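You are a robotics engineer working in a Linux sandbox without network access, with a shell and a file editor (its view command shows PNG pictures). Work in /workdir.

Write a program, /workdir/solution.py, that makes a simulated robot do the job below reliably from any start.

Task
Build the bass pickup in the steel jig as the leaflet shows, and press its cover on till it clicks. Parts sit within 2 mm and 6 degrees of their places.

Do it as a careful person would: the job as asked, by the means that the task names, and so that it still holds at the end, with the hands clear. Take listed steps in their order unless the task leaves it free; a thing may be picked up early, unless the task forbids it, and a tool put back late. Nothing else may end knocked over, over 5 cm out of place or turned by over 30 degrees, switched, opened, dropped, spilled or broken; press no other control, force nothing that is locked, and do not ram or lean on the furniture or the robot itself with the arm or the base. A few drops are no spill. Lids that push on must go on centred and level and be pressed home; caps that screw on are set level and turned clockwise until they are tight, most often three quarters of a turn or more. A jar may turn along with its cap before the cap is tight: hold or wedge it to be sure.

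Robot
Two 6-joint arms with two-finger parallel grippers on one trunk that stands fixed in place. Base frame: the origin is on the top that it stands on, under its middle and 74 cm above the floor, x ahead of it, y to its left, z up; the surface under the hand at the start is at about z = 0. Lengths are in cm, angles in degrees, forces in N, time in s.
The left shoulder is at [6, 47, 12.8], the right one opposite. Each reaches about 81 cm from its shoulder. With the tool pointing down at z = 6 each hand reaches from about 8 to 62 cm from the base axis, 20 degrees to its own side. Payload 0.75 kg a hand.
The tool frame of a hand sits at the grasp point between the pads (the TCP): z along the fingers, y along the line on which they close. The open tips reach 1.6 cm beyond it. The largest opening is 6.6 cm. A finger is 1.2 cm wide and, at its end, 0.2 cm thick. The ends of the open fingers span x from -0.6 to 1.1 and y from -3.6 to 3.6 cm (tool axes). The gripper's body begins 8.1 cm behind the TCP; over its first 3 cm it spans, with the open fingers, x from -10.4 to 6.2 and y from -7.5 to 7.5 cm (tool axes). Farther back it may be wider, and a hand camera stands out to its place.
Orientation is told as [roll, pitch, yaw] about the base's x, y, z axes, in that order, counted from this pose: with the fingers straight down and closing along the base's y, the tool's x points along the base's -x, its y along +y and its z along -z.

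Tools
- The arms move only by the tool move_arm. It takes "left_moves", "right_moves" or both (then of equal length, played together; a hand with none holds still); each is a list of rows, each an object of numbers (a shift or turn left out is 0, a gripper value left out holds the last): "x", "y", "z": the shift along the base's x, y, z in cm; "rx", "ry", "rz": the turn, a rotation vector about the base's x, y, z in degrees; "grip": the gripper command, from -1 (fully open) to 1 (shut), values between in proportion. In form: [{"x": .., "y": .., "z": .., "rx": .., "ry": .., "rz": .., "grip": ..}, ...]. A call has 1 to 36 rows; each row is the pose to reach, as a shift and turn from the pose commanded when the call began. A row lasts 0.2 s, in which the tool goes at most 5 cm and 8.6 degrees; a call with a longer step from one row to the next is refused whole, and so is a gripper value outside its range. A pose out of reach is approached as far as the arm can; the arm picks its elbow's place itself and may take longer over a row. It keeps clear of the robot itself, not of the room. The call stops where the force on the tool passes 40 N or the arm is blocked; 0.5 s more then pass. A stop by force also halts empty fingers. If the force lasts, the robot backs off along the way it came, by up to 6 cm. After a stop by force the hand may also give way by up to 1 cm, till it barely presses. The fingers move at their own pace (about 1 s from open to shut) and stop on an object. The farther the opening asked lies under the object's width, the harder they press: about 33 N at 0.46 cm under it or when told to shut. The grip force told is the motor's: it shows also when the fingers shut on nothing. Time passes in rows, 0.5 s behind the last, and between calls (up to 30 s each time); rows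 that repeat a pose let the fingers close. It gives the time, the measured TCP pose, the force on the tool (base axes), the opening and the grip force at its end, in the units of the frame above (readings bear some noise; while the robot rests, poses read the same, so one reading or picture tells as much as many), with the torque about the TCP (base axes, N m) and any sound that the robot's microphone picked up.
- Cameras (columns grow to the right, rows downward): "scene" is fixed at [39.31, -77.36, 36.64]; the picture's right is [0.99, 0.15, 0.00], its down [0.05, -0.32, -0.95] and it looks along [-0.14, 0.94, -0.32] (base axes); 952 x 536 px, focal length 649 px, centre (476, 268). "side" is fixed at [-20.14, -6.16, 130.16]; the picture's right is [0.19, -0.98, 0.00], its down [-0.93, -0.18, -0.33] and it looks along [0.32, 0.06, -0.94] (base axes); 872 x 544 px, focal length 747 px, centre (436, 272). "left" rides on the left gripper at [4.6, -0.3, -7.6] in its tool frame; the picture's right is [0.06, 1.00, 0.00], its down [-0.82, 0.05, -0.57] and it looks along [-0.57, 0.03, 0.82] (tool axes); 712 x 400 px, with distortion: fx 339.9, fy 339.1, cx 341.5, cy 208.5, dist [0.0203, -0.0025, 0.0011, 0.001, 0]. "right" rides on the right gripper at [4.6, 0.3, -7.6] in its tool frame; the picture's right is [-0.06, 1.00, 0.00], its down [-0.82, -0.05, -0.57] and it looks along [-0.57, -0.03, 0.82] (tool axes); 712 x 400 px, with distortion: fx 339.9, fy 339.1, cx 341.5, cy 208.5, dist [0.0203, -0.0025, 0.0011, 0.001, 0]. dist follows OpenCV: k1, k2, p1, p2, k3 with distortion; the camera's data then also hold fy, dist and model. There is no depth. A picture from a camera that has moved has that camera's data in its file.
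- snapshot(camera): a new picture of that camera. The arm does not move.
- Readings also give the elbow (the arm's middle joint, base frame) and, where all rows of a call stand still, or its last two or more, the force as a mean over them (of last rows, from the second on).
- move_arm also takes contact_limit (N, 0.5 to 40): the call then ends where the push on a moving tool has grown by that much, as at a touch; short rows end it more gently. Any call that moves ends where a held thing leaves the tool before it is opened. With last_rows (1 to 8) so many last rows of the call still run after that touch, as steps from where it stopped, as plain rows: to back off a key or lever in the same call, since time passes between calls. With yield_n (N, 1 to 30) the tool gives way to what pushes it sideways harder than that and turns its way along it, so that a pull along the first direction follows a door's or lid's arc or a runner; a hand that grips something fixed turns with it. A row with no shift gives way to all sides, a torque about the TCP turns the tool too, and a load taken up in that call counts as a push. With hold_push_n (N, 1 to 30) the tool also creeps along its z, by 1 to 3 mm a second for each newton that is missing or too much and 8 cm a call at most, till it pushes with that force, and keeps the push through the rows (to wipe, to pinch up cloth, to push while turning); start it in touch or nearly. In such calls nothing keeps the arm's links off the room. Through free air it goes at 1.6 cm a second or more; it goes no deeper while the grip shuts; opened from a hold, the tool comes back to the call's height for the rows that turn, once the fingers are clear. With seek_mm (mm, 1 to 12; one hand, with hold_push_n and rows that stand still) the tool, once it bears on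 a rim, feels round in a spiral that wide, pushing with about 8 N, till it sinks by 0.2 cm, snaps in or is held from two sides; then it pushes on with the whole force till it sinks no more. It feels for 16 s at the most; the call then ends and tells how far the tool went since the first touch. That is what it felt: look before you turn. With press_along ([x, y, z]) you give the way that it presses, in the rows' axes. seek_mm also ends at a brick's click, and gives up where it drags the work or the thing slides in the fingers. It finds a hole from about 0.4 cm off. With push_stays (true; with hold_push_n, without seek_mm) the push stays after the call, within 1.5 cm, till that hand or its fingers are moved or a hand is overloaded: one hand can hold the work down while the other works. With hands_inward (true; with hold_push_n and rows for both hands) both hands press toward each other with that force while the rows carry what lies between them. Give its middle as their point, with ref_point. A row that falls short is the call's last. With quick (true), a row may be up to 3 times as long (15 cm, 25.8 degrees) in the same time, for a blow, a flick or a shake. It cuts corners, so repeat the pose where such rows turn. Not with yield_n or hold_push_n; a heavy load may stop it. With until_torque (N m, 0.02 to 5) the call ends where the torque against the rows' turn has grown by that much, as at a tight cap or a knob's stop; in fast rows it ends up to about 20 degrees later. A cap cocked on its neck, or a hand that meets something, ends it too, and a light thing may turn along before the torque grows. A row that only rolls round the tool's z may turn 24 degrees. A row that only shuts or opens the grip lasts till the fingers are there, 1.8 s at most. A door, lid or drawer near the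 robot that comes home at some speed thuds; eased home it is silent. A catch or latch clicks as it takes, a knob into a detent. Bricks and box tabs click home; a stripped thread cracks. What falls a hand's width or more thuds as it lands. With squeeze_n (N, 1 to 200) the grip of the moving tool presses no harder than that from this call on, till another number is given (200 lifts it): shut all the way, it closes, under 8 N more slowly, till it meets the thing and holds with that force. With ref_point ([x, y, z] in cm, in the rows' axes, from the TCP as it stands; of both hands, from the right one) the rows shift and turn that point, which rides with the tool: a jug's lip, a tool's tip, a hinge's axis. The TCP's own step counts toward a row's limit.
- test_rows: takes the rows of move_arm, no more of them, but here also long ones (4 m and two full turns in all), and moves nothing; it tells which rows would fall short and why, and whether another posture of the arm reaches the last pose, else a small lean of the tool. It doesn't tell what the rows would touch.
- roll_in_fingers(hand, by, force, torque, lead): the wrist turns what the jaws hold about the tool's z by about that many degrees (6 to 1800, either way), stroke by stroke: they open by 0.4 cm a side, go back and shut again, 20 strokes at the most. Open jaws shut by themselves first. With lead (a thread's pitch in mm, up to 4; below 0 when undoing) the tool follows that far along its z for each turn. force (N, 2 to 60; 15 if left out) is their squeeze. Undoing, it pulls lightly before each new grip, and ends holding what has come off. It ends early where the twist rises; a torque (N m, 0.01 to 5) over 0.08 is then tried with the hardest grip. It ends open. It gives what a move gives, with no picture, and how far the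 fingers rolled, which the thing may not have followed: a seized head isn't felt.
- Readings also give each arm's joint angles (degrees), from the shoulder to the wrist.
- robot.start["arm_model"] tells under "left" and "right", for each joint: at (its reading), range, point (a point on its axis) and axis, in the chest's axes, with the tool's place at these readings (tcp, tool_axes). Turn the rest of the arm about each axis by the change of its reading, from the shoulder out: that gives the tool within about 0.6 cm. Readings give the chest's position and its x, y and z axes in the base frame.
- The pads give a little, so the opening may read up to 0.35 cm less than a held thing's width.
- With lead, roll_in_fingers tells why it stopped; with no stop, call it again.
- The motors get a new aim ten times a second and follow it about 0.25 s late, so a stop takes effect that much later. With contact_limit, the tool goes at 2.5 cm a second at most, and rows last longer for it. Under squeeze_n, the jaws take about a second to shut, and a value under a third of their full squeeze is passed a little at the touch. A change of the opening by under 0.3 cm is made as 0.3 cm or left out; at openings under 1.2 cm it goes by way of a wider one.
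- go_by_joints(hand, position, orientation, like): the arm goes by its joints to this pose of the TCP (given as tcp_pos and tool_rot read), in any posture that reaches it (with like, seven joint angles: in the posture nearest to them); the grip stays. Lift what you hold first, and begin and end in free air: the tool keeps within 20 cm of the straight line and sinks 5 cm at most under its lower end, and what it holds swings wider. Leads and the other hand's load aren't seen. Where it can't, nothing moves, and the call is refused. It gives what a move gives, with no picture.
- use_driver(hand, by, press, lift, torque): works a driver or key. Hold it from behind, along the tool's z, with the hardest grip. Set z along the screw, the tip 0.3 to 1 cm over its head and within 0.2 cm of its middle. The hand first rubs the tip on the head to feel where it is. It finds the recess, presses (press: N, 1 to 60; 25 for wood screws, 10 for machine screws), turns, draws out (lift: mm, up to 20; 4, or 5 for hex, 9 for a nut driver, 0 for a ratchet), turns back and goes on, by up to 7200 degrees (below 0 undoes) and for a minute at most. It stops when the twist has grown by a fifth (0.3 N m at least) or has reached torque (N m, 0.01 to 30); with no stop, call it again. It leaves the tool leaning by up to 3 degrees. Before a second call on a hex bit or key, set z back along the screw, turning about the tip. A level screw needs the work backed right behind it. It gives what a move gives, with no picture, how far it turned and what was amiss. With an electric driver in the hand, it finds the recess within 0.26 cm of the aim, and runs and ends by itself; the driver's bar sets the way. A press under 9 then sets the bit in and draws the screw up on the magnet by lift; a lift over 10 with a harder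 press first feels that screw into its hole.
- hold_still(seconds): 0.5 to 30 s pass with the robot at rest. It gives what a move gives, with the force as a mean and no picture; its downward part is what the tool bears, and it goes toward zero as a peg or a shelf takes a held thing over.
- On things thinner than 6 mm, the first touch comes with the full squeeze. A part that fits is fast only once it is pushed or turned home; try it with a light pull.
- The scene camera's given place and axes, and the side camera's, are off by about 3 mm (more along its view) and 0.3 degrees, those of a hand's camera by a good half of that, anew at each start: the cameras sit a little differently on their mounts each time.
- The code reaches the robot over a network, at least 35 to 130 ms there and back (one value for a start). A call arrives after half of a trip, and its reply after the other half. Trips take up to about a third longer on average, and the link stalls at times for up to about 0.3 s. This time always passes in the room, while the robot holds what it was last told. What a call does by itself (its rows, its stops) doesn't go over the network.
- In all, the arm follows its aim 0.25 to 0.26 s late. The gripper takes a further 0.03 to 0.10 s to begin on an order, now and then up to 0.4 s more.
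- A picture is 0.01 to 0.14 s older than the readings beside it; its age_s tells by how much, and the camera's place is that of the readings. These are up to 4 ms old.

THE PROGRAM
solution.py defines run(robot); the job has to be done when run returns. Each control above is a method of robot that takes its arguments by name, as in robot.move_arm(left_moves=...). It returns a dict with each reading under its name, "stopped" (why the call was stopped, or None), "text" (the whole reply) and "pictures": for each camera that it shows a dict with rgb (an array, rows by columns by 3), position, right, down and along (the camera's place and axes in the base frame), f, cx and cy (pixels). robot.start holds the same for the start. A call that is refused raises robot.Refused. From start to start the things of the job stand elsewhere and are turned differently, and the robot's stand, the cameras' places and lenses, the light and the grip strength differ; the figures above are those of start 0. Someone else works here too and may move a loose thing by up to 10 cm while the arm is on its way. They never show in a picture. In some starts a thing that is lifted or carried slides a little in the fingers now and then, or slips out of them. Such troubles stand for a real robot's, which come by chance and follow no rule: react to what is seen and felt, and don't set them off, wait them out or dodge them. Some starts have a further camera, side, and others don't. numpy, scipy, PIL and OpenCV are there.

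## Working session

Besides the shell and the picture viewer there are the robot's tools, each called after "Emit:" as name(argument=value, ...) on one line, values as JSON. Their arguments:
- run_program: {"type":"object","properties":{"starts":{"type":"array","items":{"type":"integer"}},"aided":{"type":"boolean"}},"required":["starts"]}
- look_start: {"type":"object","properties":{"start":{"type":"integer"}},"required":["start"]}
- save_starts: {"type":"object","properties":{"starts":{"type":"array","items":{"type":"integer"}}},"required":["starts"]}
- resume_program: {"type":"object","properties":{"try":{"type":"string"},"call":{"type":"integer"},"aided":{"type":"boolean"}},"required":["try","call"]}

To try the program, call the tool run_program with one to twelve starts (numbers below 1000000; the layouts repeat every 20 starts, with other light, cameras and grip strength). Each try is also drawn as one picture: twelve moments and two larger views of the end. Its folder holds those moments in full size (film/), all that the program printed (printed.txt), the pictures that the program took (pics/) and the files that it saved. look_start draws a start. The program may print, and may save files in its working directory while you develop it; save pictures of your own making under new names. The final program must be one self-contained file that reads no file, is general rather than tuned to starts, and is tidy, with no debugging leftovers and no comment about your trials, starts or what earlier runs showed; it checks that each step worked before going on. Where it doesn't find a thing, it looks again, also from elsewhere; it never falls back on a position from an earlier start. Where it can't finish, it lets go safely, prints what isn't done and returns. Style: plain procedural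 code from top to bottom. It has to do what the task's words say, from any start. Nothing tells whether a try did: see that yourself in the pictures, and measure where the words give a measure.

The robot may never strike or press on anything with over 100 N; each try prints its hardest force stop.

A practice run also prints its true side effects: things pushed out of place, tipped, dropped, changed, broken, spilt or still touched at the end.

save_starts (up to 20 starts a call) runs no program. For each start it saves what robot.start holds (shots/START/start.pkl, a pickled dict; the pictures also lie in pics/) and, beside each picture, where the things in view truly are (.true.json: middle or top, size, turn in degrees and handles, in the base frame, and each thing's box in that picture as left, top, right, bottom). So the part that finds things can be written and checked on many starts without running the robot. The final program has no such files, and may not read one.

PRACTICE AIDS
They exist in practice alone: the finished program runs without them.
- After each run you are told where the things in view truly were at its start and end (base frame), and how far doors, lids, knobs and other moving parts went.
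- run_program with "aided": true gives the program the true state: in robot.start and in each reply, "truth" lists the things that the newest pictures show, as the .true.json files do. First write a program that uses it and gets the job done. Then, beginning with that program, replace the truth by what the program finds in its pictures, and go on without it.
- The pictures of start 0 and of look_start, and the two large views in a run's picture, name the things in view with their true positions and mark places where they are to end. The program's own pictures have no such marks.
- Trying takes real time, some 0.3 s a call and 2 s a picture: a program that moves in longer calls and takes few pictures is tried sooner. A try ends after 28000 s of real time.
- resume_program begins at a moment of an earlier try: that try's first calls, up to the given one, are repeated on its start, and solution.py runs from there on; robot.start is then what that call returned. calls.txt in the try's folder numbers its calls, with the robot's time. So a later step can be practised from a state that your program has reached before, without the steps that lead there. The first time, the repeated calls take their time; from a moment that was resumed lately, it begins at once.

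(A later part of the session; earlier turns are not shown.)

```bash
cd /workdir; cat parts/p3*.py parts/p4*.py
```

```text
# ---------------------------------------------------------------- edge models
# An edge point is a row of position, direction, shade and side. Outlines run anticlockwise.
# The shade tells which side of the edge is darker, the side from where alone it shows.

INSIDE, OUTSIDE = 1, -1


def edge_line(start, end, count, shade=0, side=0):
    start, end = np.array(start, float), np.array(end, float)
    share = (np.arange(count)[:, None] + 0.5) / count
    return np.c_[start + (end - start) * share, np.tile([*unit(end - start), shade, side], (count, 1))]


def edge_sides(x, y, z, half_x, half_y, count, shade=0, side=0):
    return np.vstack([edge_line([x - sign * half_x, y - sign * half_y, z], [x + sign * half_x, y - sign * half_y, z],
                                count, shade, side) for sign in (1, -1)])


def edge_ends(x, y, z, half_x, half_y, count, shade=0, side=0):
    return np.vstack([edge_line([x + sign * half_x, y - sign * half_y, z], [x + sign * half_x, y + sign * half_y, z],
                                count, shade, side) for sign in (1, -1)])


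def edge_rectangle(z, half_x, half_y, corner, spacing=0.45, shade=0, side=0):
    return np.vstack([edge_sides(0, 0, z, half_x - corner, half_y, int(2 * half_x / spacing) + 2, shade, side),
                      edge_ends(0, 0, z, half_x, half_y - corner, int(2 * half_y / spacing) + 2, shade, side)])


def edge_circle(x, y, z, radius, count, shade=0, side=0):
    angle = np.arange(count) * 2 * np.pi / count
    return np.c_[x + radius * np.cos(angle), y + radius * np.sin(angle), np.full(count, z),
                 -np.sin(angle), np.cos(angle), np.tile([0, shade, side], (count, 1))]


def block(x, y, half_x, half_y, bottom, top):
    return [x - half_x, y - half_y, bottom, x + half_x, y + half_y, top]


def model(edges, blocks, slips=()):
    """A shape: its edges, the blocks that hide edges, and the shifts by which a fit of it may go astray."""
    return {"edges": np.vstack(edges), "blocks": np.array(blocks, float).reshape(-1, 6), "slips": slips}


def lengthwise(*steps):
    return shift(np.outer(steps, [1, -1]).ravel())


ROWS = (1.175, -1.175)
HOLES = (-2.7, -0.9, 0.9, 2.7)
PINS = (-4.05, 4.05)
FLOOR, DECK, LEDGE = 0.27, 0.65, 1.05
SIZE = {"jig": (14.4, 9.0, 2.0), "plate": (9.2, 4.6, LEDGE), "bar": (6.0, 1.2, 0.8), "coil": (9.0, 2.2, 1.3),
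        "pole": (0.95, 0.95, 1.8), "lying pole": (1.8, 0.95, 0.95), "cover": (9.7, 5.1, 2.3)}
MODELS = {
    "jig": model([edge_rectangle(2, 7.2, 4.49, 0.4, 0.6), edge_rectangle(2, 4.745, 2.447, 0.2, shade=INSIDE)],
                 [block(0, 0, 7.2, 4.5, 0, 1.7)]),
    "plate": model([edge_ends(0, 0, LEDGE, 4.6, 2.05, 12), edge_sides(0, 0, DECK, 3.2, 2.3, 18),
                    edge_ends(0, 0, LEDGE, 3.42, 2.05, 16, INSIDE), edge_ends(0, 0, DECK, 3.42, 2.05, 10, OUTSIDE, INSIDE),
                    edge_rectangle(0, 4.6, 2.3, 0.3, 0.9, side=OUTSIDE)]
                   + [edge_sides(x, 0, LEDGE, 0.35, 2.3, 4) for x in (-4.0, 4.0)]
                   + [edge_ends(0, y, DECK - 0.07, 3.035, 0.5, 4, INSIDE, INSIDE) for y in ROWS]
                   + [edge_ends(0, y, FLOOR, 3.035, 0.5, 4, OUTSIDE, INSIDE) for y in ROWS]
                   + [edge_sides(0, y, FLOOR, 2.8, 0.63, 10, OUTSIDE, INSIDE) for y in ROWS]
                   + [edge_sides(0, y, DECK, 2.8, 0.725, 10, INSIDE) for y in ROWS]
                   + [edge_circle(x, y, LEDGE, 0.15, 20, INSIDE, OUTSIDE) for x in PINS for y in ROWS],
                   [block(0, 0, 4.6, 2.3, 0, FLOOR), block(0, 0, 4.6, 0.44, 0, DECK)]
                   + [block(0, y, 4.6, 0.195, 0, DECK) for y in (-2.105, 2.105)]
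                   + [block(x, 0, 0.59, 2.3, 0, LEDGE) for x in (-4.01, 4.01)]
                   + [block(x, y, 0.15, 0.15, 0, 1.8) for x in PINS for y in ROWS], lengthwise(0.2, 0.6, 1.2)),
    "bar": model([edge_sides(0, 0, 0.8, 2.8, 0.6, 18), edge_ends(0, 0, 0.8, 3, 0.5, 7),
                  edge_rectangle(0, 3, 0.6, 0.1, side=OUTSIDE)], [block(0, 0, 3, 0.6, 0, 0.8)],
                 lengthwise(0.2, 0.4, 0.6, 0.8, 1.0, 1.2)),
    "coil": model([edge_sides(0, 0, 1.27, 3.9, 1.097, 20), edge_ends(0, 0, 1.27, 4.5, 0.55, 7),
                   edge_rectangle(0, 4.5, 1.1, 0.55, 0.9, side=OUTSIDE)]
                  + [edge_circle(x, 0, 1.3, 0.57, 14, INSIDE, OUTSIDE) for x in HOLES]
                  + [edge_circle(x, 0, 1.22, 0.49, 12, INSIDE, INSIDE) for x in HOLES]
                  + [edge_circle(x, 0, 1.3, 0.182, 8) for x in PINS],
                  [block(0, 0, 4.5, 1.1, 0, 1.2)], lengthwise(0.2, 0.4, 0.9, 1.8)),
    "pole": model([edge_circle(0, 0, 1.8, 0.41, 24)], [block(0, 0, 0.42, 0.42, 0, 1.8)]),
    "lying pole": model([np.zeros((36, 8))], [block(0, 0, 0.9, 0.475, 0, 0.95)]),
    "cover": model([edge_rectangle(2.3, 4.85, 2.55, 0.35), edge_rectangle(0, 4.85, 2.55, 0.35, 0.7, side=OUTSIDE)]
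                   + [edge_circle(x, y, 2.3, 0.535, 12, INSIDE) for x in HOLES for y in ROWS],
                   [block(0, 0, 4.85, 2.55, 0, 2.3)], lengthwise(0.2, 1.8)),
}
POLE_TOP = model([edge_circle(0, 0, 1.8, 0.41, 32, side=OUTSIDE), edge_circle(0, 0, 1.735, 0.475, 32, side=INSIDE)], [])
HELD_POLE = model([POLE_TOP["edges"], edge_circle(0, 0, 0.065, 0.475, 40, side=OUTSIDE)]
                  + [edge_line([0, y, 0.15], [0, y, 0.9], 4) for y in (-0.475, 0.475)], [])

# The corners of a fingertip and the ways in which the finger's edges run up from them, in the
# tool frame, for the finger on the +y side of a shut gripper.
TIP_FRONT, TIP_BACK = np.array([0.84, 0.0, 1.6]), np.array([-0.125, 0.0, 1.6])
UP_FRONT, UP_BACK = np.array([0.205, 0.416, -1.0]), np.array([-0.348, 0.093, -1.0])
TIP_THICKNESS = np.array([0.0, 0.296, 0.0])
PINCH = (TIP_FRONT + TIP_BACK) / 2


def on_finger(points, opening, side):
    return (np.asarray(points) + [0, opening / 2, 0]) * [1, side, 1]


def finger_model(opening):
    lines = ((TIP_FRONT + TIP_THICKNESS + 3 * UP_FRONT, TIP_FRONT + TIP_THICKNESS + 0.3 * UP_FRONT, 14),
             (0.85 * TIP_FRONT + 0.15 * TIP_BACK, 0.15 * TIP_FRONT + 0.85 * TIP_BACK, 8),
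             (TIP_BACK + 0.3 * UP_BACK, TIP_BACK + 3 * UP_BACK, 14))
    return model([edge_line(*on_finger(ends, opening, side), count, side)
                  for *ends, count in lines for side in (1, -1)], [])


def block_corners(box):
    return np.stack(grid(box[[0, 3]], box[[1, 4]], box[[2, 5]]), 1)


# ---------------------------------------------------------------- pictures

def picture_pose(picture):
    pose = shift(*picture["position"])
    left, _, right = np.linalg.svd(np.c_[picture["right"], picture["down"], picture["along"]])
    pose[:3, :3] = left @ right
    return pose


def project(view, points):
    """The pixels of points given in the camera's frame."""
    depth = np.maximum(points[..., 2], 0.3)
    x, y = points[..., 0] / depth, points[..., 1] / depth
    k1, k2, p1, p2, k3 = view["dist"]
    r = np.minimum(x * x + y * y, 3)
    grow = 1 + r * (k1 + r * (k2 + r * k3))
    return np.stack([x * grow + 2 * p1 * x * y + p2 * (r + 2 * x * x),
                     y * grow + p1 * (r + 2 * y * y) + 2 * p2 * x * y], -1) * view["focal"] + view["centre"]


def without(view, outlines, margin):
    """The view with the hulls of some point sets (in the camera's frame) masked out."""
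    covered = np.zeros_like(view["free"])
    for points in outlines:
        cv2.fillConvexPoly(covered, cv2.convexHull(np.round(project(view, points)).astype(np.int32)), 1)
    covered = cv2.dilate(covered, cv2.getStructuringElement(cv2.MORPH_ELLIPSE, (2 * margin + 1,) * 2))
    return dict(view, free=view["free"] & (1 - covered))


def make_view(hand, picture):
    opening = read_opening(hand)
    view = {"hand": hand, "q": read_joints(hand), "opening": opening, "image": picture["rgb"].astype(np.float32), "cache": {},
            "focal": np.array([picture["f"], picture.get("fy", picture["f"])]),
            "centre": np.array([picture["cx"], picture["cy"]]), "dist": picture.get("dist", np.zeros(5)),
            "free": np.ones(picture["rgb"].shape[:2], np.uint8)}
    blade = [TIP_FRONT, TIP_BACK, TIP_FRONT + TIP_THICKNESS, TIP_FRONT + TIP_THICKNESS + 6 * UP_FRONT,
             TIP_BACK + 7 * UP_BACK, TIP_FRONT + 7 * UP_FRONT * [1, 0.22, 1]]
    carriage = [[2.8, 0.55, -4.5], [2.8, 3.2, -4.5], [2.0, 0.45, -3.6], [0.5, 0.6, -6.5], [0.5, 3.2, -6.5]]
    to_camera = invert(camera_mount(hand))
    return without(view, [apply(to_camera, on_finger(points, opening, side))
                          for points in (blade, carriage) for side in (1, -1)], 4)


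def look(hand):
    return make_view(hand, state["robot"].snapshot(camera=hand)["pictures"][hand])


def hidden(blocks, points, eye):
    """Which points lie behind one of the blocks, seen from the eye."""
    if not len(blocks):
        return np.zeros(len(points), bool)
    ray = eye - points
    ray = np.where(abs(ray) < 1e-9, 1e-9, ray)
    low, high = (blocks[:, None, :3] + 0.035 - points) / ray, (blocks[:, None, 3:] - 0.035 - points) / ray
    enter, leave = np.minimum(low, high).max(2), np.maximum(low, high).min(2)
    return ((leave > np.maximum(enter, 0)) & (enter < 1)).any(0)


def lying_outline(eye):
    """The flanks of a lying pole and the upper rims of its ends, seen from the eye."""
    facing = np.arctan2(eye[2] - 0.475, eye[1])
    edges = [edge_line(*([x, 0.46 * np.cos(angle), 0.475 + 0.46 * np.sin(angle)] for x in (-0.7, 0.7)), 9)
             for angle in (facing - 1.54, facing + 1.54)]
    angle = facing + np.linspace(-1.1, 1.1, 9)
    return np.vstack(edges + [np.c_[np.full(9, x), 0.44 * np.cos(angle), 0.475 + 0.44 * np.sin(angle),
                                    np.zeros(9), -np.sin(angle), np.cos(angle), np.zeros((9, 2))] for x in (-0.88, 0.88)])


def edges_in_view(view, shape, pose):
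    """The edge points of a shape that face the camera, with their pixels and directions there."""
    edges, eye = shape["edges"], invert(pose)[:3, 3]
    if shape is MODELS["lying pole"]:
        edges = lying_outline(eye)
    else:
        edges = edges[edges[:, 7] * np.cross(edges[:, 3:6], eye - edges[:, :3])[:, 2] >= 0]
        edges = edges[~hidden(shape["blocks"], edges[:, :3], eye)]
    pixels = project(view, apply(pose, edges[:, :3]))
    return edges, pixels, unit(project(view, apply(pose, edges[:, :3] + 0.01 * edges[:, 3:6])) - pixels)


def is_free(view, pixels):
    height, width = view["free"].shape
    x, y = np.moveaxis(np.round(pixels).astype(int), -1, 0)
    inside = (x > 2) & (x < width - 3) & (y > 2) & (y < height - 3)
    return inside & (view["free"][np.clip(y, 0, height - 1), np.clip(x, 0, width - 1)] > 0)


def measure_edges(view, shape, pose, reach):
    """Looks across each edge of a shape for the picture's edge: points, normals, offsets, contrasts."""
    edges, pixels, along = edges_in_view(view, shape, pose)
    keep = is_free(view, pixels)
    edges, pixels, along = edges[keep], pixels[keep], along[keep]
    normal = np.c_[-along[:, 1], along[:, 0]]
    if not len(edges):
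        return edges[:, :3], normal, np.zeros(0), np.zeros(0)
    steps = np.arange(-reach - 1.5, reach + 1.6, 0.5)
    profile = sum(cv2.remap(view["image"], ((pixels + side * along)[:, None] + steps[:, None] * normal[:, None])
                            .astype(np.float32), None, cv2.INTER_CUBIC, borderMode=cv2.BORDER_REPLICATE)
                  for side in (-1, 0, 1)) / 3
    change, steps = profile[:, 3:] - profile[:, :-3], (steps[3:] + steps[:-3]) / 2
    contrast = np.linalg.norm(change, axis=2) / (profile.mean((1, 2))[:, None] + 30)
    contrast[edges[:, 6:7] * change.sum(2) < 0] = 0
    middle = contrast[:, 1:-1]
    peaks = (middle >= contrast[:, :-2]) & (middle > contrast[:, 2:]) & (middle > 0.02)
    merit = peaks * np.sqrt(middle) * np.exp(-0.5 * (steps[1:-1] / (0.6 * reach)) ** 2)
    best, index = merit.argmax(1) + 1, np.arange(len(edges))
    before, at, after = (contrast[index, best + k] for k in (-1, 0, 1))
    offset = steps[best] + np.clip(0.25 * (before - after) / np.minimum(before - 2 * at + after, -1e-9), -0.5, 0.5)
    return edges[:, :3], normal, offset, np.where(merit.max(1) > 0, at, 0)


def fit(view, shape, pose, doubt, pivot=(0, 0, 0), reaches=(6, 4, 3, 2, 2)):
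    """Fits a shape's pose in the camera's frame to the picture's edges.

    doubt is the likely error of the given pose, as a twist about a pivot in the shape's frame. The result
    tells the pose, how many edge points were in view and which share of them the picture bears out.
    """
    expected, lever = pose, np.eye(6)
    lever[:3, 3:] = np.cross(np.eye(3), pivot).T
    prior = lever.T @ np.diag(1 / np.square(doubt)) @ lever
    for reach in reaches:
        points, normal, offset, contrast = measure_edges(view, shape, pose, reach)
        seen = apply(pose, points)
        pull = normal * view["focal"] / seen[:, 2:]
        pull = np.c_[pull, -(pull * seen[:, :2]).sum(1) / seen[:, 2]] @ pose[:3, :3]
        slope = np.c_[pull, np.cross(points, pull)]
        step, astray = np.zeros(6), to_twist(invert(expected) @ pose)
        for scale in (0.5 * reach, 0.3 * reach, max(0.2 * reach, 0.5)):
            weight = np.minimum(contrast / 0.15, 1) / (1 + ((offset - slope @ step) / scale) ** 2) ** 2
            knowledge = (slope.T * weight) @ slope + prior
            step = np.linalg.solve(knowledge, slope.T @ (weight * offset) - prior @ astray)
        pose = pose @ from_twist(step)
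    agree = np.minimum(contrast / 0.06, 1) * (abs(offset - slope @ step) < 0.8)
    return {"pose": pose, "count": len(points), "share": agree.sum() / max(len(points), 1), "knowledge": knowledge}


def edge_maps(view):
    """How near each pixel is to an edge, for eight directions of the edge."""
    if "edges" not in view["cache"]:
        image = cv2.GaussianBlur(view["image"], (0, 0), 1.0)
        dx, dy = cv2.Sobel(image, -1, 1, 0) / 8, cv2.Sobel(image, -1, 0, 1) / 8
        xx, xy, yy = (dx * dx).sum(2), (dx * dy).sum(2), (dy * dy).sum(2)
        contrast = np.sqrt(xx + yy) / (cv2.GaussianBlur(image.mean(2), (0, 0), 3) + 30)
        strength, angle = np.clip((contrast - 0.012) / 0.05, 0, 1), 0.5 * np.arctan2(2 * xy, xx - yy)
        view["cache"]["edges"] = np.array([
            cv2.GaussianBlur(cv2.dilate((strength * np.cos(angle - k * np.pi / 8) ** 8).astype(np.float32),
                                        np.ones((3, 3))), (0, 0), 1.2) for k in range(8)])
    return view["cache"]["edges"]


def slide(view, shape, poses, radius, count):
    """Slides each pose across the picture and returns the few that match its edges best."""
    maps, found = edge_maps(view), []
    steps = np.arange(-radius, radius + 1, 2)
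    offsets = np.stack(grid(steps, steps), 1)
    for pose in poses:
        _, pixels, along = edges_in_view(view, shape, pose)
        direction = np.round(np.arctan2(-along[:, 0], along[:, 1]) / (np.pi / 8)).astype(int) % 8
        moved = np.round(pixels[:, None] + offsets).astype(int)
        free = is_free(view, moved)
        moved *= free[..., None]
< truncated lines 274-301 >
..., shape, poses[0], doubt, pivot)
    far = locate(view, shape, poses, doubt, radius, 3, pivot)
    return far if merit(far) > 1.1 * merit(near) else near


# ---------------------------------------------------------------- finding things

CELL = 0.25
MAP_X, MAP_Y = np.arange(-6, 64, CELL), np.arange(-52, 52, CELL)
BOARD, RACK = 0.9, 1.6
LEAFLET_LEAN = 0.65
COLOUR = {"jig": "steel", "plate": "red", "cover": "pale", "coil": "dull", "bar": "dull"}
NEEDED = {"cover": 1, "plate": 1, "coil": 2, "bar": 2, "pole": 8}
HALF_TURN = turn(2, 180)


def colours(view):
    """Masks of the kinds of surface in a view, judged against the table's green."""
    if "colours" not in view["cache"]:
        logs = np.log(cv2.GaussianBlur(view["image"], (0, 0), 1.0) + 6)
        tone = np.dstack([logs[..., 0] - logs[..., 1], logs[..., 2] - logs[..., 1], logs[..., 1]])
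        table = (tone[..., 0] < -0.1) & (tone[..., 0] + tone[..., 1] < -0.27) & (view["free"] > 0)
        if table.sum() > 4000:
            arms[view["hand"]]["table tone"] = np.median(tone[table], 0)
        red, blue, light = np.moveaxis(tone - arms[view["hand"]]["table tone"], -1, 0)
        grey = (blue > 0.09) & (red > 0.1) & (red < 0.45)
        view["cache"]["colours"] = {
            "wood": (red > 0.42) & (red < 0.66) & (blue < 0.06) & (blue > -0.25),
            "red": (red > 0.72) & (blue > -0.27),
            "steel": grey & (light > -0.3),
            "polished": (abs(red - 0.27) < 0.11) & (blue > 0.04) & (light > -1),
            "dull": (grey & (light < 0.45)) | ((light < -0.9) & (red > 0.1)),
            "pale": (red > 0.17) & (red < 0.42) & (blue > -0.15) & (light > 0.1)}
    return view["cache"]["colours"]


def top_view(view, colour, height):
    """A map of a level plane: 1 where it shows that colour, -1 where another, 0 where it is not seen."""
    x, y = grid(MAP_X, MAP_Y)
    seen = apply(invert(camera_pose(view)), np.c_[x, y, np.full(len(x), height)])
    pixels = project(view, seen)
    pixels[(seen[:, 2] < 3) | (np.linalg.norm(seen, axis=1) > 48)] = -9
    signs = ((colours(view)[colour] * 2.0 - 1) * view["free"]).astype(np.float32)
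    return cv2.remap(signs, pixels.reshape(len(MAP_X), -1, 2).astype(np.float32), None, cv2.INTER_LINEAR)


def on_plane(view, pixels, height):
    """Where the rays through some pixels meet a level plane."""
    camera = camera_pose(view)
    matrix = np.array([[view["focal"][0], 0, view["centre"][0]], [0, view["focal"][1], view["centre"][1]], [0, 0, 1]])
    flat = cv2.undistortPoints(np.reshape(pixels, (-1, 1, 2)).astype(float), matrix, np.array(view["dist"], float))[:, 0]
    rays = np.c_[flat, np.ones(len(flat))] @ camera[:3, :3].T
    return camera[:3, 3] + rays * (height - camera[2, 3]) / np.minimum(rays[:, 2:], -1e-3)


def on_table(x, y):
    """Whether a place is clear of the leaflet and of the robot's own mast and feet."""
    foot, right, left = state["leaflet"]
    return (((x < foot) | ((x < foot + 10) & ((y < right) | (y > left))))
            & (np.hypot(x, y) > 6.5) & (np.hypot(x - 6, abs(y) - 47) > 11.5))


def rectangles(view, kind, count):
    """The places and headings at which a patch of a part's colour and outline shows best."""
    length, width, height = SIZE[kind]
    plane = top_view(view, COLOUR[kind], {"jig": 0, "bar": RACK}.get(kind, 0.6) + height)
    plane *= on_table(MAP_X[:, None], MAP_Y)
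    rows, columns = np.nonzero(plane > 0.5)
    if len(rows) * CELL ** 2 < 0.3 * length * width:
        return []
    reach = int(length / 2 / CELL) + 10
    top, left = max(rows.min() - reach, 0), max(columns.min() - reach, 0)
    plane = plane[top:rows.max() + reach, left:columns.max() + reach]
    x, y = np.mgrid[-reach:reach + 1, -reach:reach + 1] * CELL
    yaws, scores = np.arange(0, 180, 7.5), []
    for angle in np.radians(yaws):
        beyond = np.maximum(abs(x * np.cos(angle) + y * np.sin(angle)) - length / 2,
                            abs(y * np.cos(angle) - x * np.sin(angle)) - width / 2)
        inside, around = beyond < 0, (beyond > 0.2) & (beyond < 0.8)
        kernel = 0.6 * inside / inside.sum() - 0.4 * around / around.sum()
        scores.append(cv2.filter2D(plane, -1, kernel.astype(np.float32), borderType=cv2.BORDER_CONSTANT))
    best, yaw = np.max(scores, 0), yaws[np.argmax(scores, 0)]
    peaks = np.argwhere((best == cv2.dilate(best, np.ones((9, 9)))) & (best > 0.42))
    return [(MAP_X[top + i], MAP_Y[left + j], yaw[i, j]) for i, j in sorted(peaks, key=lambda at: -best[tuple(at)])[:count]]


def resting_poses(kind, x, y, yaw):
    """The ways in which a part may lie there: flat, or tipped over the edge of a board."""
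    flat = {"jig": (0,), "bar": (0, BOARD, RACK)}.get(kind, (0, BOARD))
    tips = {"jig": (), "bar": (), "coil": (-30, -14, 14, 30)}.get(kind, (-13, 13))
    middle = SIZE[kind][2] / 2
    return [shift(x, y, z + middle) @ lean @ turn(2, yaw + twist) @ shift(z=-middle)
            for z, lean in [(z, np.eye(4)) for z in flat] + [(0.8, turn(axis, tip)) for axis in (0, 1) for tip in tips]
            for twist in (-4, 0, 4)]


def spread_of(view, kind, match):
    """How far a fitted pose may be off: by the fit itself and, the farther away, by the arm's errors."""
    eye = invert(match["pose"])[:3, 3]
    spread = np.linalg.inv(match["knowledge"]) + np.diag([0.02 + 0.0003 * eye @ eye] * 3 + [0.0001 * eye @ eye] * 3) ** 2
    if "pole" in kind:
        sight = unit(eye - [0, 0, SIZE[kind][2]])
        spread[:3, :3] += 0.4 * np.outer(sight, sight)
    return spread


def colour_agrees(view, kind, pose):
    """Whether a part's top has its colour at this pose, and what lies around it has not."""
    length, width, height = SIZE[kind]
    inside = edge_rectangle(DECK if kind == "plate" else height, length / 2 - 0.3, width / 2 - 0.3, 0.2)
    around = edge_rectangle(height, length / 2 + 0.8, width / 2 + 0.8, 0.2)
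    shares = []
    for points in (inside, around):
        pixels = project(view, apply(pose, points[:, :3]))
        x, y = np.round(pixels[is_free(view, pixels)]).astype(int).T
        shares.append(colours(view)[COLOUR[kind]][y, x].sum() / max(len(x), 1))
    return shares[0] > 0.75 and shares[1] < 0.45


def ground(point, margin=0):
    """The height of the table or of a board at a place, or within a margin of it."""
    near = [np.all(abs(invert(pose) @ [*point[:2], 0, 1])[:2] < half + margin) for pose, half in state["boards"]]
    return BOARD if any(near) else 0


def spot_parts(view, kind):
    """The fits of all parts of a kind that show clearly in a view."""
    to_camera, found = invert(camera_pose(view)), []
    for x, y, yaw in rectangles(view, kind, 4 if COLOUR[kind] == "dull" else 2):
        poses = [to_camera @ pose for pose in resting_poses(kind, x, y, yaw)]
        radius = int(np.clip(550 / poses[0][2, 3], 14, 44))
        lean = 0.01 if kind == "bar" else 0.25
        match = locate(view, MODELS[kind], poses, [1, 1, 0.8, lean, lean, 0.2], radius, 6, (0, 0, SIZE[kind][2]))
        if match["share"] > (0.72 if kind == "bar" else 0.62) and match["count"] > 0.35 * len(MODELS[kind]["edges"]) \
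                and colour_agrees(view, kind, match["pose"]):
            found.append(match)
    return found


def spot_poles(view, level=None):
    """The kinds and fits of the poles in a view: patches of polished steel, round if one stands, oblong if it lies."""
    to_camera, found = invert(camera_pose(view)), []
    mask = cv2.morphologyEx(colours(view)["polished"] * view["free"], cv2.MORPH_OPEN, np.ones((3, 3)))
    _, labels, stats, middles = cv2.connectedComponentsWithStats(mask)
    cut_off = labels[cv2.erode(view["free"], np.ones((5, 5)), borderValue=0) == 0]
    for label in np.setdiff1d(np.flatnonzero((stats[:, 4] > 30) & (stats[:, 4] < 4000)), cut_off):
        rows, columns = np.nonzero(labels == label)
        fullness = len(rows) / (4 * np.pi * np.sqrt(np.linalg.det(np.cov(rows, columns) + np.eye(2) / 12)))
        light = view["image"][rows, columns].mean(1)
        glints = np.percentile(light, 90) > 1.3 * np.median(light)
        for kind, top, (shortest, longest) in (("pole", 1.8, (0.33, 0.6)), ("lying pole", 0.7, (0.8, 1.25))):
            base = ground(on_plane(view, middles[label], top + BOARD / 2)[0]) if level is None else level
            points = on_plane(view, np.c_[columns, rows], base + top)[:, :2]
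            spreads, axes = np.linalg.eigh(np.cov(points.T))
            narrow, wide = 2 * np.sqrt(abs(spreads))
            if fullness > 0.925 and 0.3 < narrow < 0.57 and shortest < wide < longest and (glints or kind == "pole"):
                yaw = 0 if kind == "pole" else np.degrees(np.arctan2(axes[1, 1], axes[0, 1]))
                found.append((kind, {"pose": to_camera @ shift(*points.mean(0), base) @ turn(2, yaw), "share": fullness,
                                     "count": len(rows), "knowledge": np.diag([30.0, 30, 30, 100, 100, 20]) ** 2}))
    return found


def middle_of(thing):
    return (thing["pose"] @ [0, 0, SIZE[thing["kind"]][2] / 2, 1])[:3]


def covers(thing, point, margin):
    """Whether a point lies over a thing's outline."""
    local = invert(thing["pose"]) @ [*point[:2], middle_of(thing)[2], 1]
    return np.all(abs(local[:2]) < np.array(SIZE[thing["kind"]][:2]) / 2 + margin)


def forget(thing):
    state["things"] = [other for other in state["things"] if other is not thing]


def loose(kind):
    """The known loose parts of a kind, standing or lying."""
    return [thing for thing in state["things"] if thing["kind"].split()[-1] == kind.split()[-1]]


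def update(thing, pose, spread):
    """Merges a new measurement into what is known of a thing, or starts afresh if the two disagree."""
    if pose[:3, 0] @ thing["pose"][:3, 0] < 0:
        flip = np.diag([-1.0, -1, 1] * 2)
        pose, spread = pose @ HALF_TURN, flip @ spread @ flip
    change = to_twist(invert(thing["pose"]) @ pose)
    weight = np.linalg.inv(thing["spread"] + spread)
    gain = thing["spread"] @ weight
    if change @ weight @ change < 30:
        pose = thing["pose"] @ from_twist(gain @ change)
        spread = (np.eye(6) - gain) @ thing["spread"] + np.diag([0.04] * 3 + [0.004] * 3) ** 2
    thing.update(pose=pose, spread=spread)
    for twin in loose(thing["kind"]):
        if twin is not thing and covers(thing, middle_of(twin), 0.1):
            forget(twin)


def missing(kind):
    return NEEDED[kind] - sum(built == kind for built, _ in state["built"])


def notice(views, skip=None):
    """Adds the loose parts that show in some views to the list of things."""
    jig = {"kind": "jig", "pose": jig_pose()}
    for view, sought in ((view, sought) for sought in NEEDED if missing(sought) for view in views):
        for kind, match in spot_poles(view) if sought == "pole" else [(sought, match) for match in spot_parts(view, sought)]:
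            new = {"kind": kind, "pose": camera_pose(view) @ match["pose"], "spread": spread_of(view, kind, match),
                   "merit": merit(match)}
            middle = middle_of(new)
            if not -0.8 < middle[2] - SIZE[kind][2] / 2 < ground(middle, 3) + 1.6 \
                    or not on_table(*middle[:2]) or covers(jig, middle, 0.2) \
                    or any(covers(thing, middle, 0) for thing in state["things"]
                           if sought not in thing["kind"] and SIZE[thing["kind"]][0] > SIZE[kind][0]):
                continue
            old = next((thing for thing in loose(kind) if covers(thing, middle, 0.6)), None)
            if old is None or (old is not skip and old["kind"] != kind):
                forget(old)
                state["things"].append(new)
            elif old is not skip and new["merit"] > 0.8 * old["merit"]:
                update(old, new["pose"], new["spread"])
                old["merit"] = max(old["merit"], new["merit"])


def map_table(views):
    """Finds the two boards and the foot of the leaflet that leans behind the jig."""
    square = np.ones((5, 5), np.uint8)
    paper = sum(cv2.morphologyEx(((top_view(view, "steel", 0) > 0.5) | (top_view(view, "pale", 0) > 0.5)).astype(np.uint8),
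                                 cv2.MORPH_OPEN, square) for view in views) > 0
    paper[MAP_X < state["jig"][0] + 8] = False
    rows = np.flatnonzero(paper[:, abs(MAP_Y - state["jig"][1]) < 9].sum(1) * CELL > 8)
    if len(rows):
        edge = MAP_Y[paper[rows[0]:rows[0] + 8].any(0) & (abs(MAP_Y - state["jig"][1]) < 32)]
        state["leaflet"] = MAP_X[rows[0]] - CELL, edge.min() - 0.5, edge.max() + 0.5
    planes = np.array([top_view(view, "wood", BOARD) for view in views])
    wood = ((planes > 0.5).sum(0) > 0.4 * (planes != 0).sum(0)) & (MAP_X < state["leaflet"][0])[:, None]
    wood = cv2.morphologyEx(cv2.morphologyEx(wood.astype(np.uint8), cv2.MORPH_OPEN, square), cv2.MORPH_CLOSE, square)
    state["boards"] = []
    for side in (1, -1):
        rows, columns = np.nonzero(wood * ((MAP_Y - state["jig"][1]) * side > 0))
        if len(rows) * CELL ** 2 > 50:
            middle, size, yaw = cv2.minAreaRect(np.c_[MAP_X[rows], MAP_Y[columns]].astype(np.float32))
            state["boards"].append((shift(*middle) @ turn(2, yaw), np.array(size) / 2 + CELL / 2))


def weight_of(match, length, angle):
    spread = np.linalg.inv(match["knowledge"]) + np.diag([length] * 3 + [angle] * 3) ** 2
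    return np.linalg.cholesky(np.linalg.inv(spread)).T


def sight_fingers(views):
    """Measures how the camera sits on the hand, from the fingers' outline against the brightest of some views."""
    hand, image = views[0]["hand"], np.max([view["image"] for view in views], 0)
    view = dict(views[0], image=image, free=np.ones_like(views[0]["free"]))
    match = max((fit(view, finger_model(view["opening"]), guess @ invert(arms[hand]["mount"]),
                     [0.3, 0.3, 0.4, 0.005, 0.005, 0.005], reaches=(14, 10, 6, 4, 3, 2, 2))
                 for guess in shift(*grid([-0.3, 0, 0.3], [-0.25, 0, 0.25]))), key=merit)
    if match["share"] > 0.75:
        arms[hand]["finger sightings"] = [(match["pose"], weight_of(match, 0.012, 0.01))]
        arms[hand]["errors"][14:] = to_twist(invert(match["pose"] @ arms[hand]["mount"]))


def sight_jig(view):
    """Looks for the empty jig in a view and, if it shows, improves the calibration with it."""
    for match in sorted(spot_parts(view, "jig"), key=merit)[-1:]:
        pose = camera_pose(view) @ match["pose"]
        if abs(pose[2, 3]) > 3 or tilt(pose) > 12:
            return False
        if "jig" not in state:
            state["jig"] = np.array([pose[0, 3], pose[1, 3], heading(pose) % 180])
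        if np.linalg.norm(pose[:2, 3] - state["jig"][:2]) > 7:
            return False
        if pose[:3, 0] @ jig_pose()[:3, 0] < 0:
            match = fit(view, MODELS["jig"], match["pose"] @ HALF_TURN, [1, 1, 1, 0.2, 0.2, 0.2], reaches=(2, 2))
        arms[view["hand"]]["jig sightings"].append((view["q"], match["pose"], weight_of(match, 0.03, 0.002)))
        calibrate()
        return True
    return False
```

```bash
cd /workdir; sed -n 268,305p parts/p3*.py; cat parts/p5*.py parts/p6*.py
```

```text
    for pose in poses:
        _, pixels, along = edges_in_view(view, shape, pose)
        direction = np.round(np.arctan2(-along[:, 0], along[:, 1]) / (np.pi / 8)).astype(int) % 8
        moved = np.round(pixels[:, None] + offsets).astype(int)
        free = is_free(view, moved)
        moved *= free[..., None]
        score = (maps[direction[:, None], moved[..., 1], moved[..., 0]] * free).sum(0) / (free.sum(0) + 0.2 * len(pixels))
        score = score.astype(np.float32).reshape(len(steps), -1)
        peaks = np.flatnonzero(score == cv2.dilate(score, np.ones((5, 5))))
        for k in peaks[np.argsort(-score.ravel()[peaks])[:2]]:
            sideways = np.append(offsets[k] / view["focal"] * pose[2, 3], 0)
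            found.append((score.ravel()[k], shift(*sideways) @ pose))
    return [pose for _, pose in sorted(found, key=lambda entry: -entry[0])[:count]]


def merit(match):
    return match["share"] * match["count"] / (match["count"] + 10)


def unslipped(view, shape, match, doubt, pivot=(0, 0, 0)):
    """A fit, or a clearly better one a little way off: a long shape's sides match wherever its ends are."""
    rivals = [fit(view, shape, match["pose"] @ slip, doubt, pivot, (4, 3, 2, 2)) for slip in shape["slips"]]
    return max([match] + [rival for rival in rivals if merit(rival) > 1.05 * merit(match)], key=merit)


def locate(view, shape, poses, doubt, radius, count=4, pivot=(0, 0, 0)):
    """The best fit of a shape near any of some guessed poses."""
    fits = [fit(view, shape, pose, doubt, pivot, (4, 3, 2, 2)) for pose in slide(view, shape, poses, radius, count)]
    return unslipped(view, shape, max(fits, key=merit), doubt, pivot)


def track(view, shape, poses, doubt, radius, pivot=(0, 0, 0)):
    """The fit of a shape at the first pose, unless one farther off is clearly better."""
    near = fit(view, shape, poses[0], doubt, pivot)
    far = locate(view, shape, poses, doubt, radius, 3, pivot)
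    return far if merit(far) > 1.1 * merit(near) else near


# ---------------------------------------------------------------- planning

GRIP_DEPTH = {"plate": 0.45, "bar": 0.36, "coil": 0.4, "pole": 0.55, "lying pole": 0.72, "cover": 0.9}
GRIP_SPOTS = {"plate": {-4.0: 0, 4.0: 0.5}, "bar": {0.0: 0}, "coil": {-1.0: 0, 0.5: 0.2, -2.5: 0.5, 2.5: 0.9},
              "pole": {0.0: 0}, "lying pole": {0.0: 0, -0.3: 0.2, 0.3: 0.2, -0.55: 0.5, 0.55: 0.5}, "cover": {-3.2: 0, -1.0: 1.0, 1.0: 1.2, 3.2: 1.2}}
GAP_TO_TAKE, GAP_TO_LET_GO = 1.1, 0.5
STANDING_PITCH = 36
POCKET_FLOOR = 1.75


def work_pose():
    """The frame of the work: the jig's, but for how the base plate sits in the play of its pocket."""
    return jig_pose() @ state["offset"]


def seat_of(kind, number):
    """Where a part belongs, in the frame of the work."""
    x, y, z = {"plate": (0, 0, 0), "bar": (0, ROWS[number % 2], FLOOR), "coil": (0, ROWS[number % 2], LEDGE + 0.1),
               "pole": (HOLES[number % 4], ROWS[number // 4], LEDGE), "cover": (0, 0, 0.25)}[kind]
    return shift(x, y, POCKET_FLOOR + z)


def gripper_points(opening):
    """Points on the fingers, and on the rest of the gripper, in the tool frame."""
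    up, across, outer, side = grid([0, 0.4, 0.8, 1.3, 2, 3, 4.5], [0, 0.5, 1], [0, 1], [1, -1])
    fingers = np.c_[(1 - across) * (TIP_BACK[0] - 0.42 * up) + across * (TIP_FRONT[0] + 0.2 * up),
                    side * (opening / 2 + outer * (0.22 + 0.42 * up)), 1.6 - up]
    corners = ((2.9, opening / 2 + 3.2, -4), (-2.5, opening / 2 + 3.2, -4), (3, 7.5, -8.1), (-4.3, 7.5, -8.1),
               (-7, 5, -8.6), (-10.5, 4, -9.1), (-11.4, 4, -11.8), (5.3, 2.5, -7.4), (6.2, 2.5, -8.7))
    return fingers, np.array([(x, y, z) for x, half, z in corners for y in np.linspace(-half, half, int(half) + 1)])


def obstacles(skip=None):
    """Everything on the table but one thing, as poses with boxes."""
    boxes = [(pose, block(0, 0, *half - 0.25, -1, BOARD)) for pose, half in state["boards"]]
    if "jig" in state:
        boxes.append((jig_pose(), block(0, 0, 7.2, 4.5, -1, 2)))
    posed = [(thing["kind"], thing["pose"]) for thing in state["things"] if thing is not skip]
    for kind, pose in posed + [(kind, work_pose() @ seat_of(kind, number)) for kind, number in state["built"]]:
        boxes += [(pose, box) for box in MODELS[kind]["blocks"]]
    return boxes


def before_leaflet(points):
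    return (state["leaflet"][0] + LEAFLET_LEAN * points[..., 2] - points[..., 0]) / np.hypot(1, LEAFLET_LEAN)


def room_at(points, skip=None, reach=2):
    """How far points are from the things on the table, as far as that is within reach."""
    beside = np.maximum(state["leaflet"][1] - points[..., 1], points[..., 1] - state["leaflet"][2])
    room = np.minimum(np.maximum(before_leaflet(points), beside) - 0.5, np.hypot(points[..., 0], points[..., 1]) - 5.5)
    low, high = points.reshape(-1, 3).min(0), points.reshape(-1, 3).max(0)
    for pose, box in obstacles(skip):
        corners = apply(pose, block_corners(np.array(box)))
        if np.all(corners.min(0) < high + reach) and np.all(corners.max(0) > low - reach):
            local = apply(invert(pose), points)
            room = np.minimum(room, np.maximum(box[:3] - local, local - box[3:]).max(-1))
    return room


def room_around(tools, opening, skip=None):
    """How much free room the gripper has at each of some poses."""
    fingers, rest = gripper_points(opening)
    points = apply(tools, np.vstack([fingers, rest]))
    room = np.minimum(points[..., 2], room_at(points, skip))
    return np.minimum(room[..., :len(fingers)].min(-1), room[..., len(fingers):].min(-1) - 0.7)


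def posture_cost(hand, tools):
    """Grows as the joints near their limits at a pose or just above it, and is endless beyond them."""
    cost = 0
    for lift in (0, 2.5):
        q = joints_for(hand, shift(z=lift) @ tools)
        room = np.minimum(q - JOINT_LOW, JOINT_HIGH - q) / [2.5, 8, 28, 20, 8, 10]
        cost = cost + np.where(room.min(-1) > 0, (np.clip(1 - room, 0, 1) ** 2).sum(-1), np.inf)
    return cost


def crowding_cost(room):
    return np.where(room > 0.06, np.clip(1 - room / 0.7, 0, 1) ** 2 * 2, np.inf)


def spins(kind):
    return np.arange(0, 360, 15 if kind == "pole" else 180)


def grasp_pose(kind, spin, spot, pitch, roll):
    """The tool's pose in the frame of the part that it pinches."""
    height = SIZE[kind][2] - GRIP_DEPTH[kind] + 0.35 * abs(np.sin(np.radians(pitch)))
    return turn(2, spin) @ shift(spot, 0, height) @ turn(0, roll) @ turn(1, pitch) @ TOOL_DOWN @ shift(*-PINCH)


def plan_placing(hand, kind, grasp, seat):
    """The cost of the best way to bring a held part to its seat, and the turn of the part about the seat for it."""
    spin, lean = grid(spins(kind), [0] if kind == "pole" else [0, 2.5, 5])
    level = shift(*-seat[:3, 3]) @ seat
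    turns = invert(level) @ turn(1, lean) @ level @ turn(2, spin)
    tools = seat @ turns @ grasp
    room = room_around(shift(z=0.7) @ tools, SIZE[kind][1] + GAP_TO_LET_GO)
    cost = posture_cost(hand, tools) + 0.3 * crowding_cost(room) + (lean / 3.5) ** 2
    if kind == "pole":
        cost += 0.4 * (tools[:, :3, 1] @ seat[:3, 0]) ** 2
    return cost.min(), turns[cost.argmin()]


def plan_grasp(thing, seat, keep=None):
    """The best hand, grasp and opening for taking a thing to its seat. A kept plan is left only for a much better one."""
    kind, plans = thing["kind"], []
    spots, pitches = GRIP_SPOTS[kind], np.arange(-32, 33, 8)
    if kind == "lying pole":
        pitches = np.array([-24, -12, 0, 12, 24, STANDING_PITCH])
    spin, spot, pitch, roll = grid(spins(kind), list(spots), pitches, [0] if "pole" in kind else [0, -5, 5, -10, 10])
    grasps = grasp_pose(kind, spin, spot, pitch, roll)
    tools = thing["pose"] @ grasps
    cost = np.array([spots[at] for at in spot]) + ((pitch - (8 if kind == "pole" else 2)) / 26) ** 2 + (roll / 6) ** 2
    if kind == "lying pole":
        cost = np.where(pitch == STANDING_PITCH, np.where(spot == 0, -1.5, np.inf), cost)
    openings = np.minimum(SIZE[kind][1] + np.array([GAP_TO_TAKE, 0.6, 0]), WIDEST)
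    wide, narrow, shut = (room_around(tools, opening, thing) for opening in openings)
    crowding = np.array([crowding_cost(np.minimum(wide, shut)), crowding_cost(np.minimum(narrow, shut)) + 1.5])
    for hand in SIDE:
        total = cost + crowding.min(0) + posture_cost(hand, tools)
        for at, angle in zip(*grid(list(spots), pitches)):
            chosen = (spot == at) & (pitch == angle)
            if kind != "lying pole" and np.isfinite(total[chosen]).any():
                total[chosen] += plan_placing(hand, kind, grasp_pose(kind, 0, at, angle, 0), seat)[0]
        total += 0.4 * (hand != state.get("working", hand)) + 0.5 * (tools[:, 1, 3] * SIDE[hand] < -20)
        if keep and keep[0] == hand:
            total -= 0.8 * np.exp(-(np.linalg.norm(to_twist(invert(keep[1]) @ tools)[:, 3:], axis=1) / 0.25) ** 2)
        best = total.argmin()
        plans.append((total[best], hand, grasps[best], openings[crowding[:, best].argmin()]))
    cost, *plan = min(plans, key=lambda plan: plan[0])
    if not np.isfinite(cost):
        raise Trouble("neither hand can take the %s where it lies" % kind)
    return plan


def clear_place(hand, kind, grasps):
    """The best pose on the bare table for a part that is to be held there in each of some ways."""
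    x, y, yaw = grid(np.arange(9, 50, 2.0), np.arange(-40, 44, 2.0), np.arange(0, 360, 30))
    poses, here = shift(x, y) @ turn(2, yaw), tool_now(hand)
    room = room_at(poses[:, :3, 3], reach=99) - SIZE[kind][0] / 2
    cost = (np.where(on_table(x, y) & (room > 1.2) & (y * SIDE[hand] > -18), np.clip(1 - room / 4, 0, 1), np.inf)
            + np.hypot(x - here[0, 3], y - here[1, 3]) / 30 + sum(posture_cost(hand, poses @ grasp) for grasp in grasps))
    best = np.argsort(cost)[:1500]
    cost = cost[best] + sum(crowding_cost(room_around(shift(z=0.3) @ poses[best] @ grasp, SIZE[kind][1] + GAP_TO_TAKE) - 0.3)
                            for grasp in grasps)
    if not np.isfinite(cost.min()):
        raise Trouble("there is no room to put the %s down" % kind)
    return poses[best[cost.argmin()]]


def raised(tools, points):
    """The poses lifted until the gripper and its load pass over the table's things and clear of the leaflet."""
    tops = [apply(pose, block_corners(np.array(box)))[:, 2].max() for pose, box in obstacles()]
    points = apply(tools, points)
    lift = np.maximum(max(tops + [3.4]) + 1 - points[..., 2],
                      (1.2 - before_leaflet(points)) * np.hypot(1, LEAFLET_LEAN) / LEAFLET_LEAN)
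    return shift(z=np.clip(lift.max(-1), 0, 22)) @ tools


def within_limits(q):
    return np.clip(q, JOINT_LOW, JOINT_HIGH)


def travel(hand, goal, opening=None, load=None):
    """Lifts the tool, takes it across by its joints and lowers it to a pose."""
    points = np.vstack(gripper_points(max(opening or 0, read_opening(hand))) + (() if load is None else (load,)))
    start = tool_now(hand)
    ends = within_limits(joints_for(hand, raised(np.array([start, goal]), points)))
    length = np.linalg.norm(to_twist(invert(start) @ goal)[:3])
    count = int(max(length / 3.8, abs(ends[1] - ends[0]).max() / 6)) + 2
    across = raised(tool_pose(hand, np.linspace(*ends, count + 1)), points)
    rise, sink = ([shift(*(high - low)[:3, 3] * share) @ low for share in (0.15, 0.5, 0.85) if high[2, 3] > low[2, 3] + 0.5]
                  for low, high in ((start, across[0]), (goal, across[-1])))
    follow(hand, within_limits(joints_for(hand, np.array(rise + list(across) + sink[::-1] + [goal]))), opening, learn=0.3)


def viewpoint(x, y, z, pitch, yaw=0):
    return shift(x, y, z) @ turn(2, yaw) @ turn(1, pitch) @ TOOL_DOWN


def park(hand):
    travel(hand, viewpoint(20, 41 * SIDE[hand], 22, 20))


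def take_turn(hand):
    """Makes room for one hand by parking the other."""
    if state.get("working", hand) != hand:
        park(state["working"])
    state["working"] = hand


# ---------------------------------------------------------------- looking around

LANES = {"left": (36, 23, 10), "right": (-30, -18, -6)}


def sweep(hand, rows, aside=0):
    """Takes pictures of one side of the table from some rows of viewpoints."""
    take_turn(hand)
    views, lanes = [], LANES[hand]
    for x in rows:
        for y in lanes:
            travel(hand, viewpoint(x, y + aside * SIDE[hand], 20, 30 if x < 20 else 25), WIDEST)
            views.append(look(hand))
        lanes = lanes[::-1]
    return views


def study_jig(hand):
    """Looks at the jig from several sides, which tells the errors of this arm."""
    take_turn(hand)
    views = []
    pitch, back, aside = grid([-20, -5, 10, 25], [-2, 0, 2], [-4, 0, 4])
    for yaw, height, liked in ((0, 13, 25), (90, 9, 10), (130, 12, -5), (-90, 9, -5), (-45, 11, 10)):
        tools = shift(*state["jig"][:2]) @ turn(2, yaw * SIDE[hand]) @ viewpoint(back + 2 - 0.14 * pitch, aside, height, pitch)
        cost = (posture_cost(hand, tools) + ((pitch - liked) / 25) ** 2 + (back / 4) ** 2 + (aside / 5) ** 2
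                + np.where(room_around(tools, WIDEST) > 2.5, 0, np.inf))
        if np.isfinite(cost.min()):
            travel(hand, tools[cost.argmin()], WIDEST)
            views.append(look(hand))
            sight_jig(views[-1])
    if len(arms[hand]["jig sightings"]) < 2 or not arms[hand]["finger sightings"]:
        raise Trouble("the %s camera cannot make out the jig and its own fingers" % hand)


def survey():
    """Finds the jig, calibrates both arms on it and maps the table."""
    for hand in SIDE:
        first = make_view(hand, state["robot"].start["pictures"][hand])
        park(hand)
        sight_fingers([first, look(hand)])
    views = []
    for aside in (0, -6):
        for hand in SIDE:
            views += sweep(hand, (14 - aside, 30), aside)
            sight_fingers(views[-6:])
            for view in views[-6:]:
                sight_jig(view)
        if "jig" in state:
            break
    else:
        raise Trouble("the jig is nowhere to be seen")
    map_table(views)
    for hand in ("right", "left"):
        take_turn(hand)
        if state["leaflet"][0] > 44:
            views += sweep(hand, (min(state["leaflet"][0] - 8, 46),))
        study_jig(hand)
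    map_table(views)
    notice(views)


def look_at(x, y, height):
    """Looks down on a place from as nearly over it as a hand gets."""
    pitch, yaw, back, aside = grid([25, 10, -5], [0, -35, 35], [0, -4, -8, 4], [0, -4, 4])
    tools = shift(x + back, y + aside) @ turn(2, yaw) @ viewpoint(-0.45 * (25 - pitch) - 2, 0, height, pitch)
    cost = (((25 - pitch) / 25) ** 2 + (yaw / 70) ** 2 + (back / 5) ** 2 + (aside / 5) ** 2
            + np.where(room_around(tools, WIDEST) > 2, 0, np.inf))
    costs = {hand: cost + posture_cost(hand, tools) + 1.5 * (hand != state["working"])
             + np.where(tools[:, 1, 3] * SIDE[hand] > -22, 0, np.inf) for hand in SIDE}
    hand = min(costs, key=lambda hand: costs[hand].min())
    if not np.isfinite(costs[hand].min()):
        return []
    take_turn(hand)
    travel(hand, tools[costs[hand].argmin()], WIDEST)
    return [look(hand)]


def look_about(point):
    """Looks for things that have come to lie near a place."""
    notice([view for aside in (-6, 6) for view in look_at(point[0], point[1] + aside, 16)])


def search(kind, attempt):
    """Looks over the table again, from new places, until another part of this kind shows."""
    known, side = len(loose(kind)), -1 if kind in ("pole", "cover") else 1
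    rows = np.arange(12 + 4 * (attempt % 3), min(state["leaflet"][0] + 3, 56), 12)
    for lane in (1, 2, 3, 0, -1, -2, -3):
        for x in rows:
            notice(look_at(x, state["jig"][1] + side * (11 * lane + 4 * (attempt % 3 - 1)), 15))
            if len(loose(kind)) > known:
                return
        rows = rows[::-1]
```

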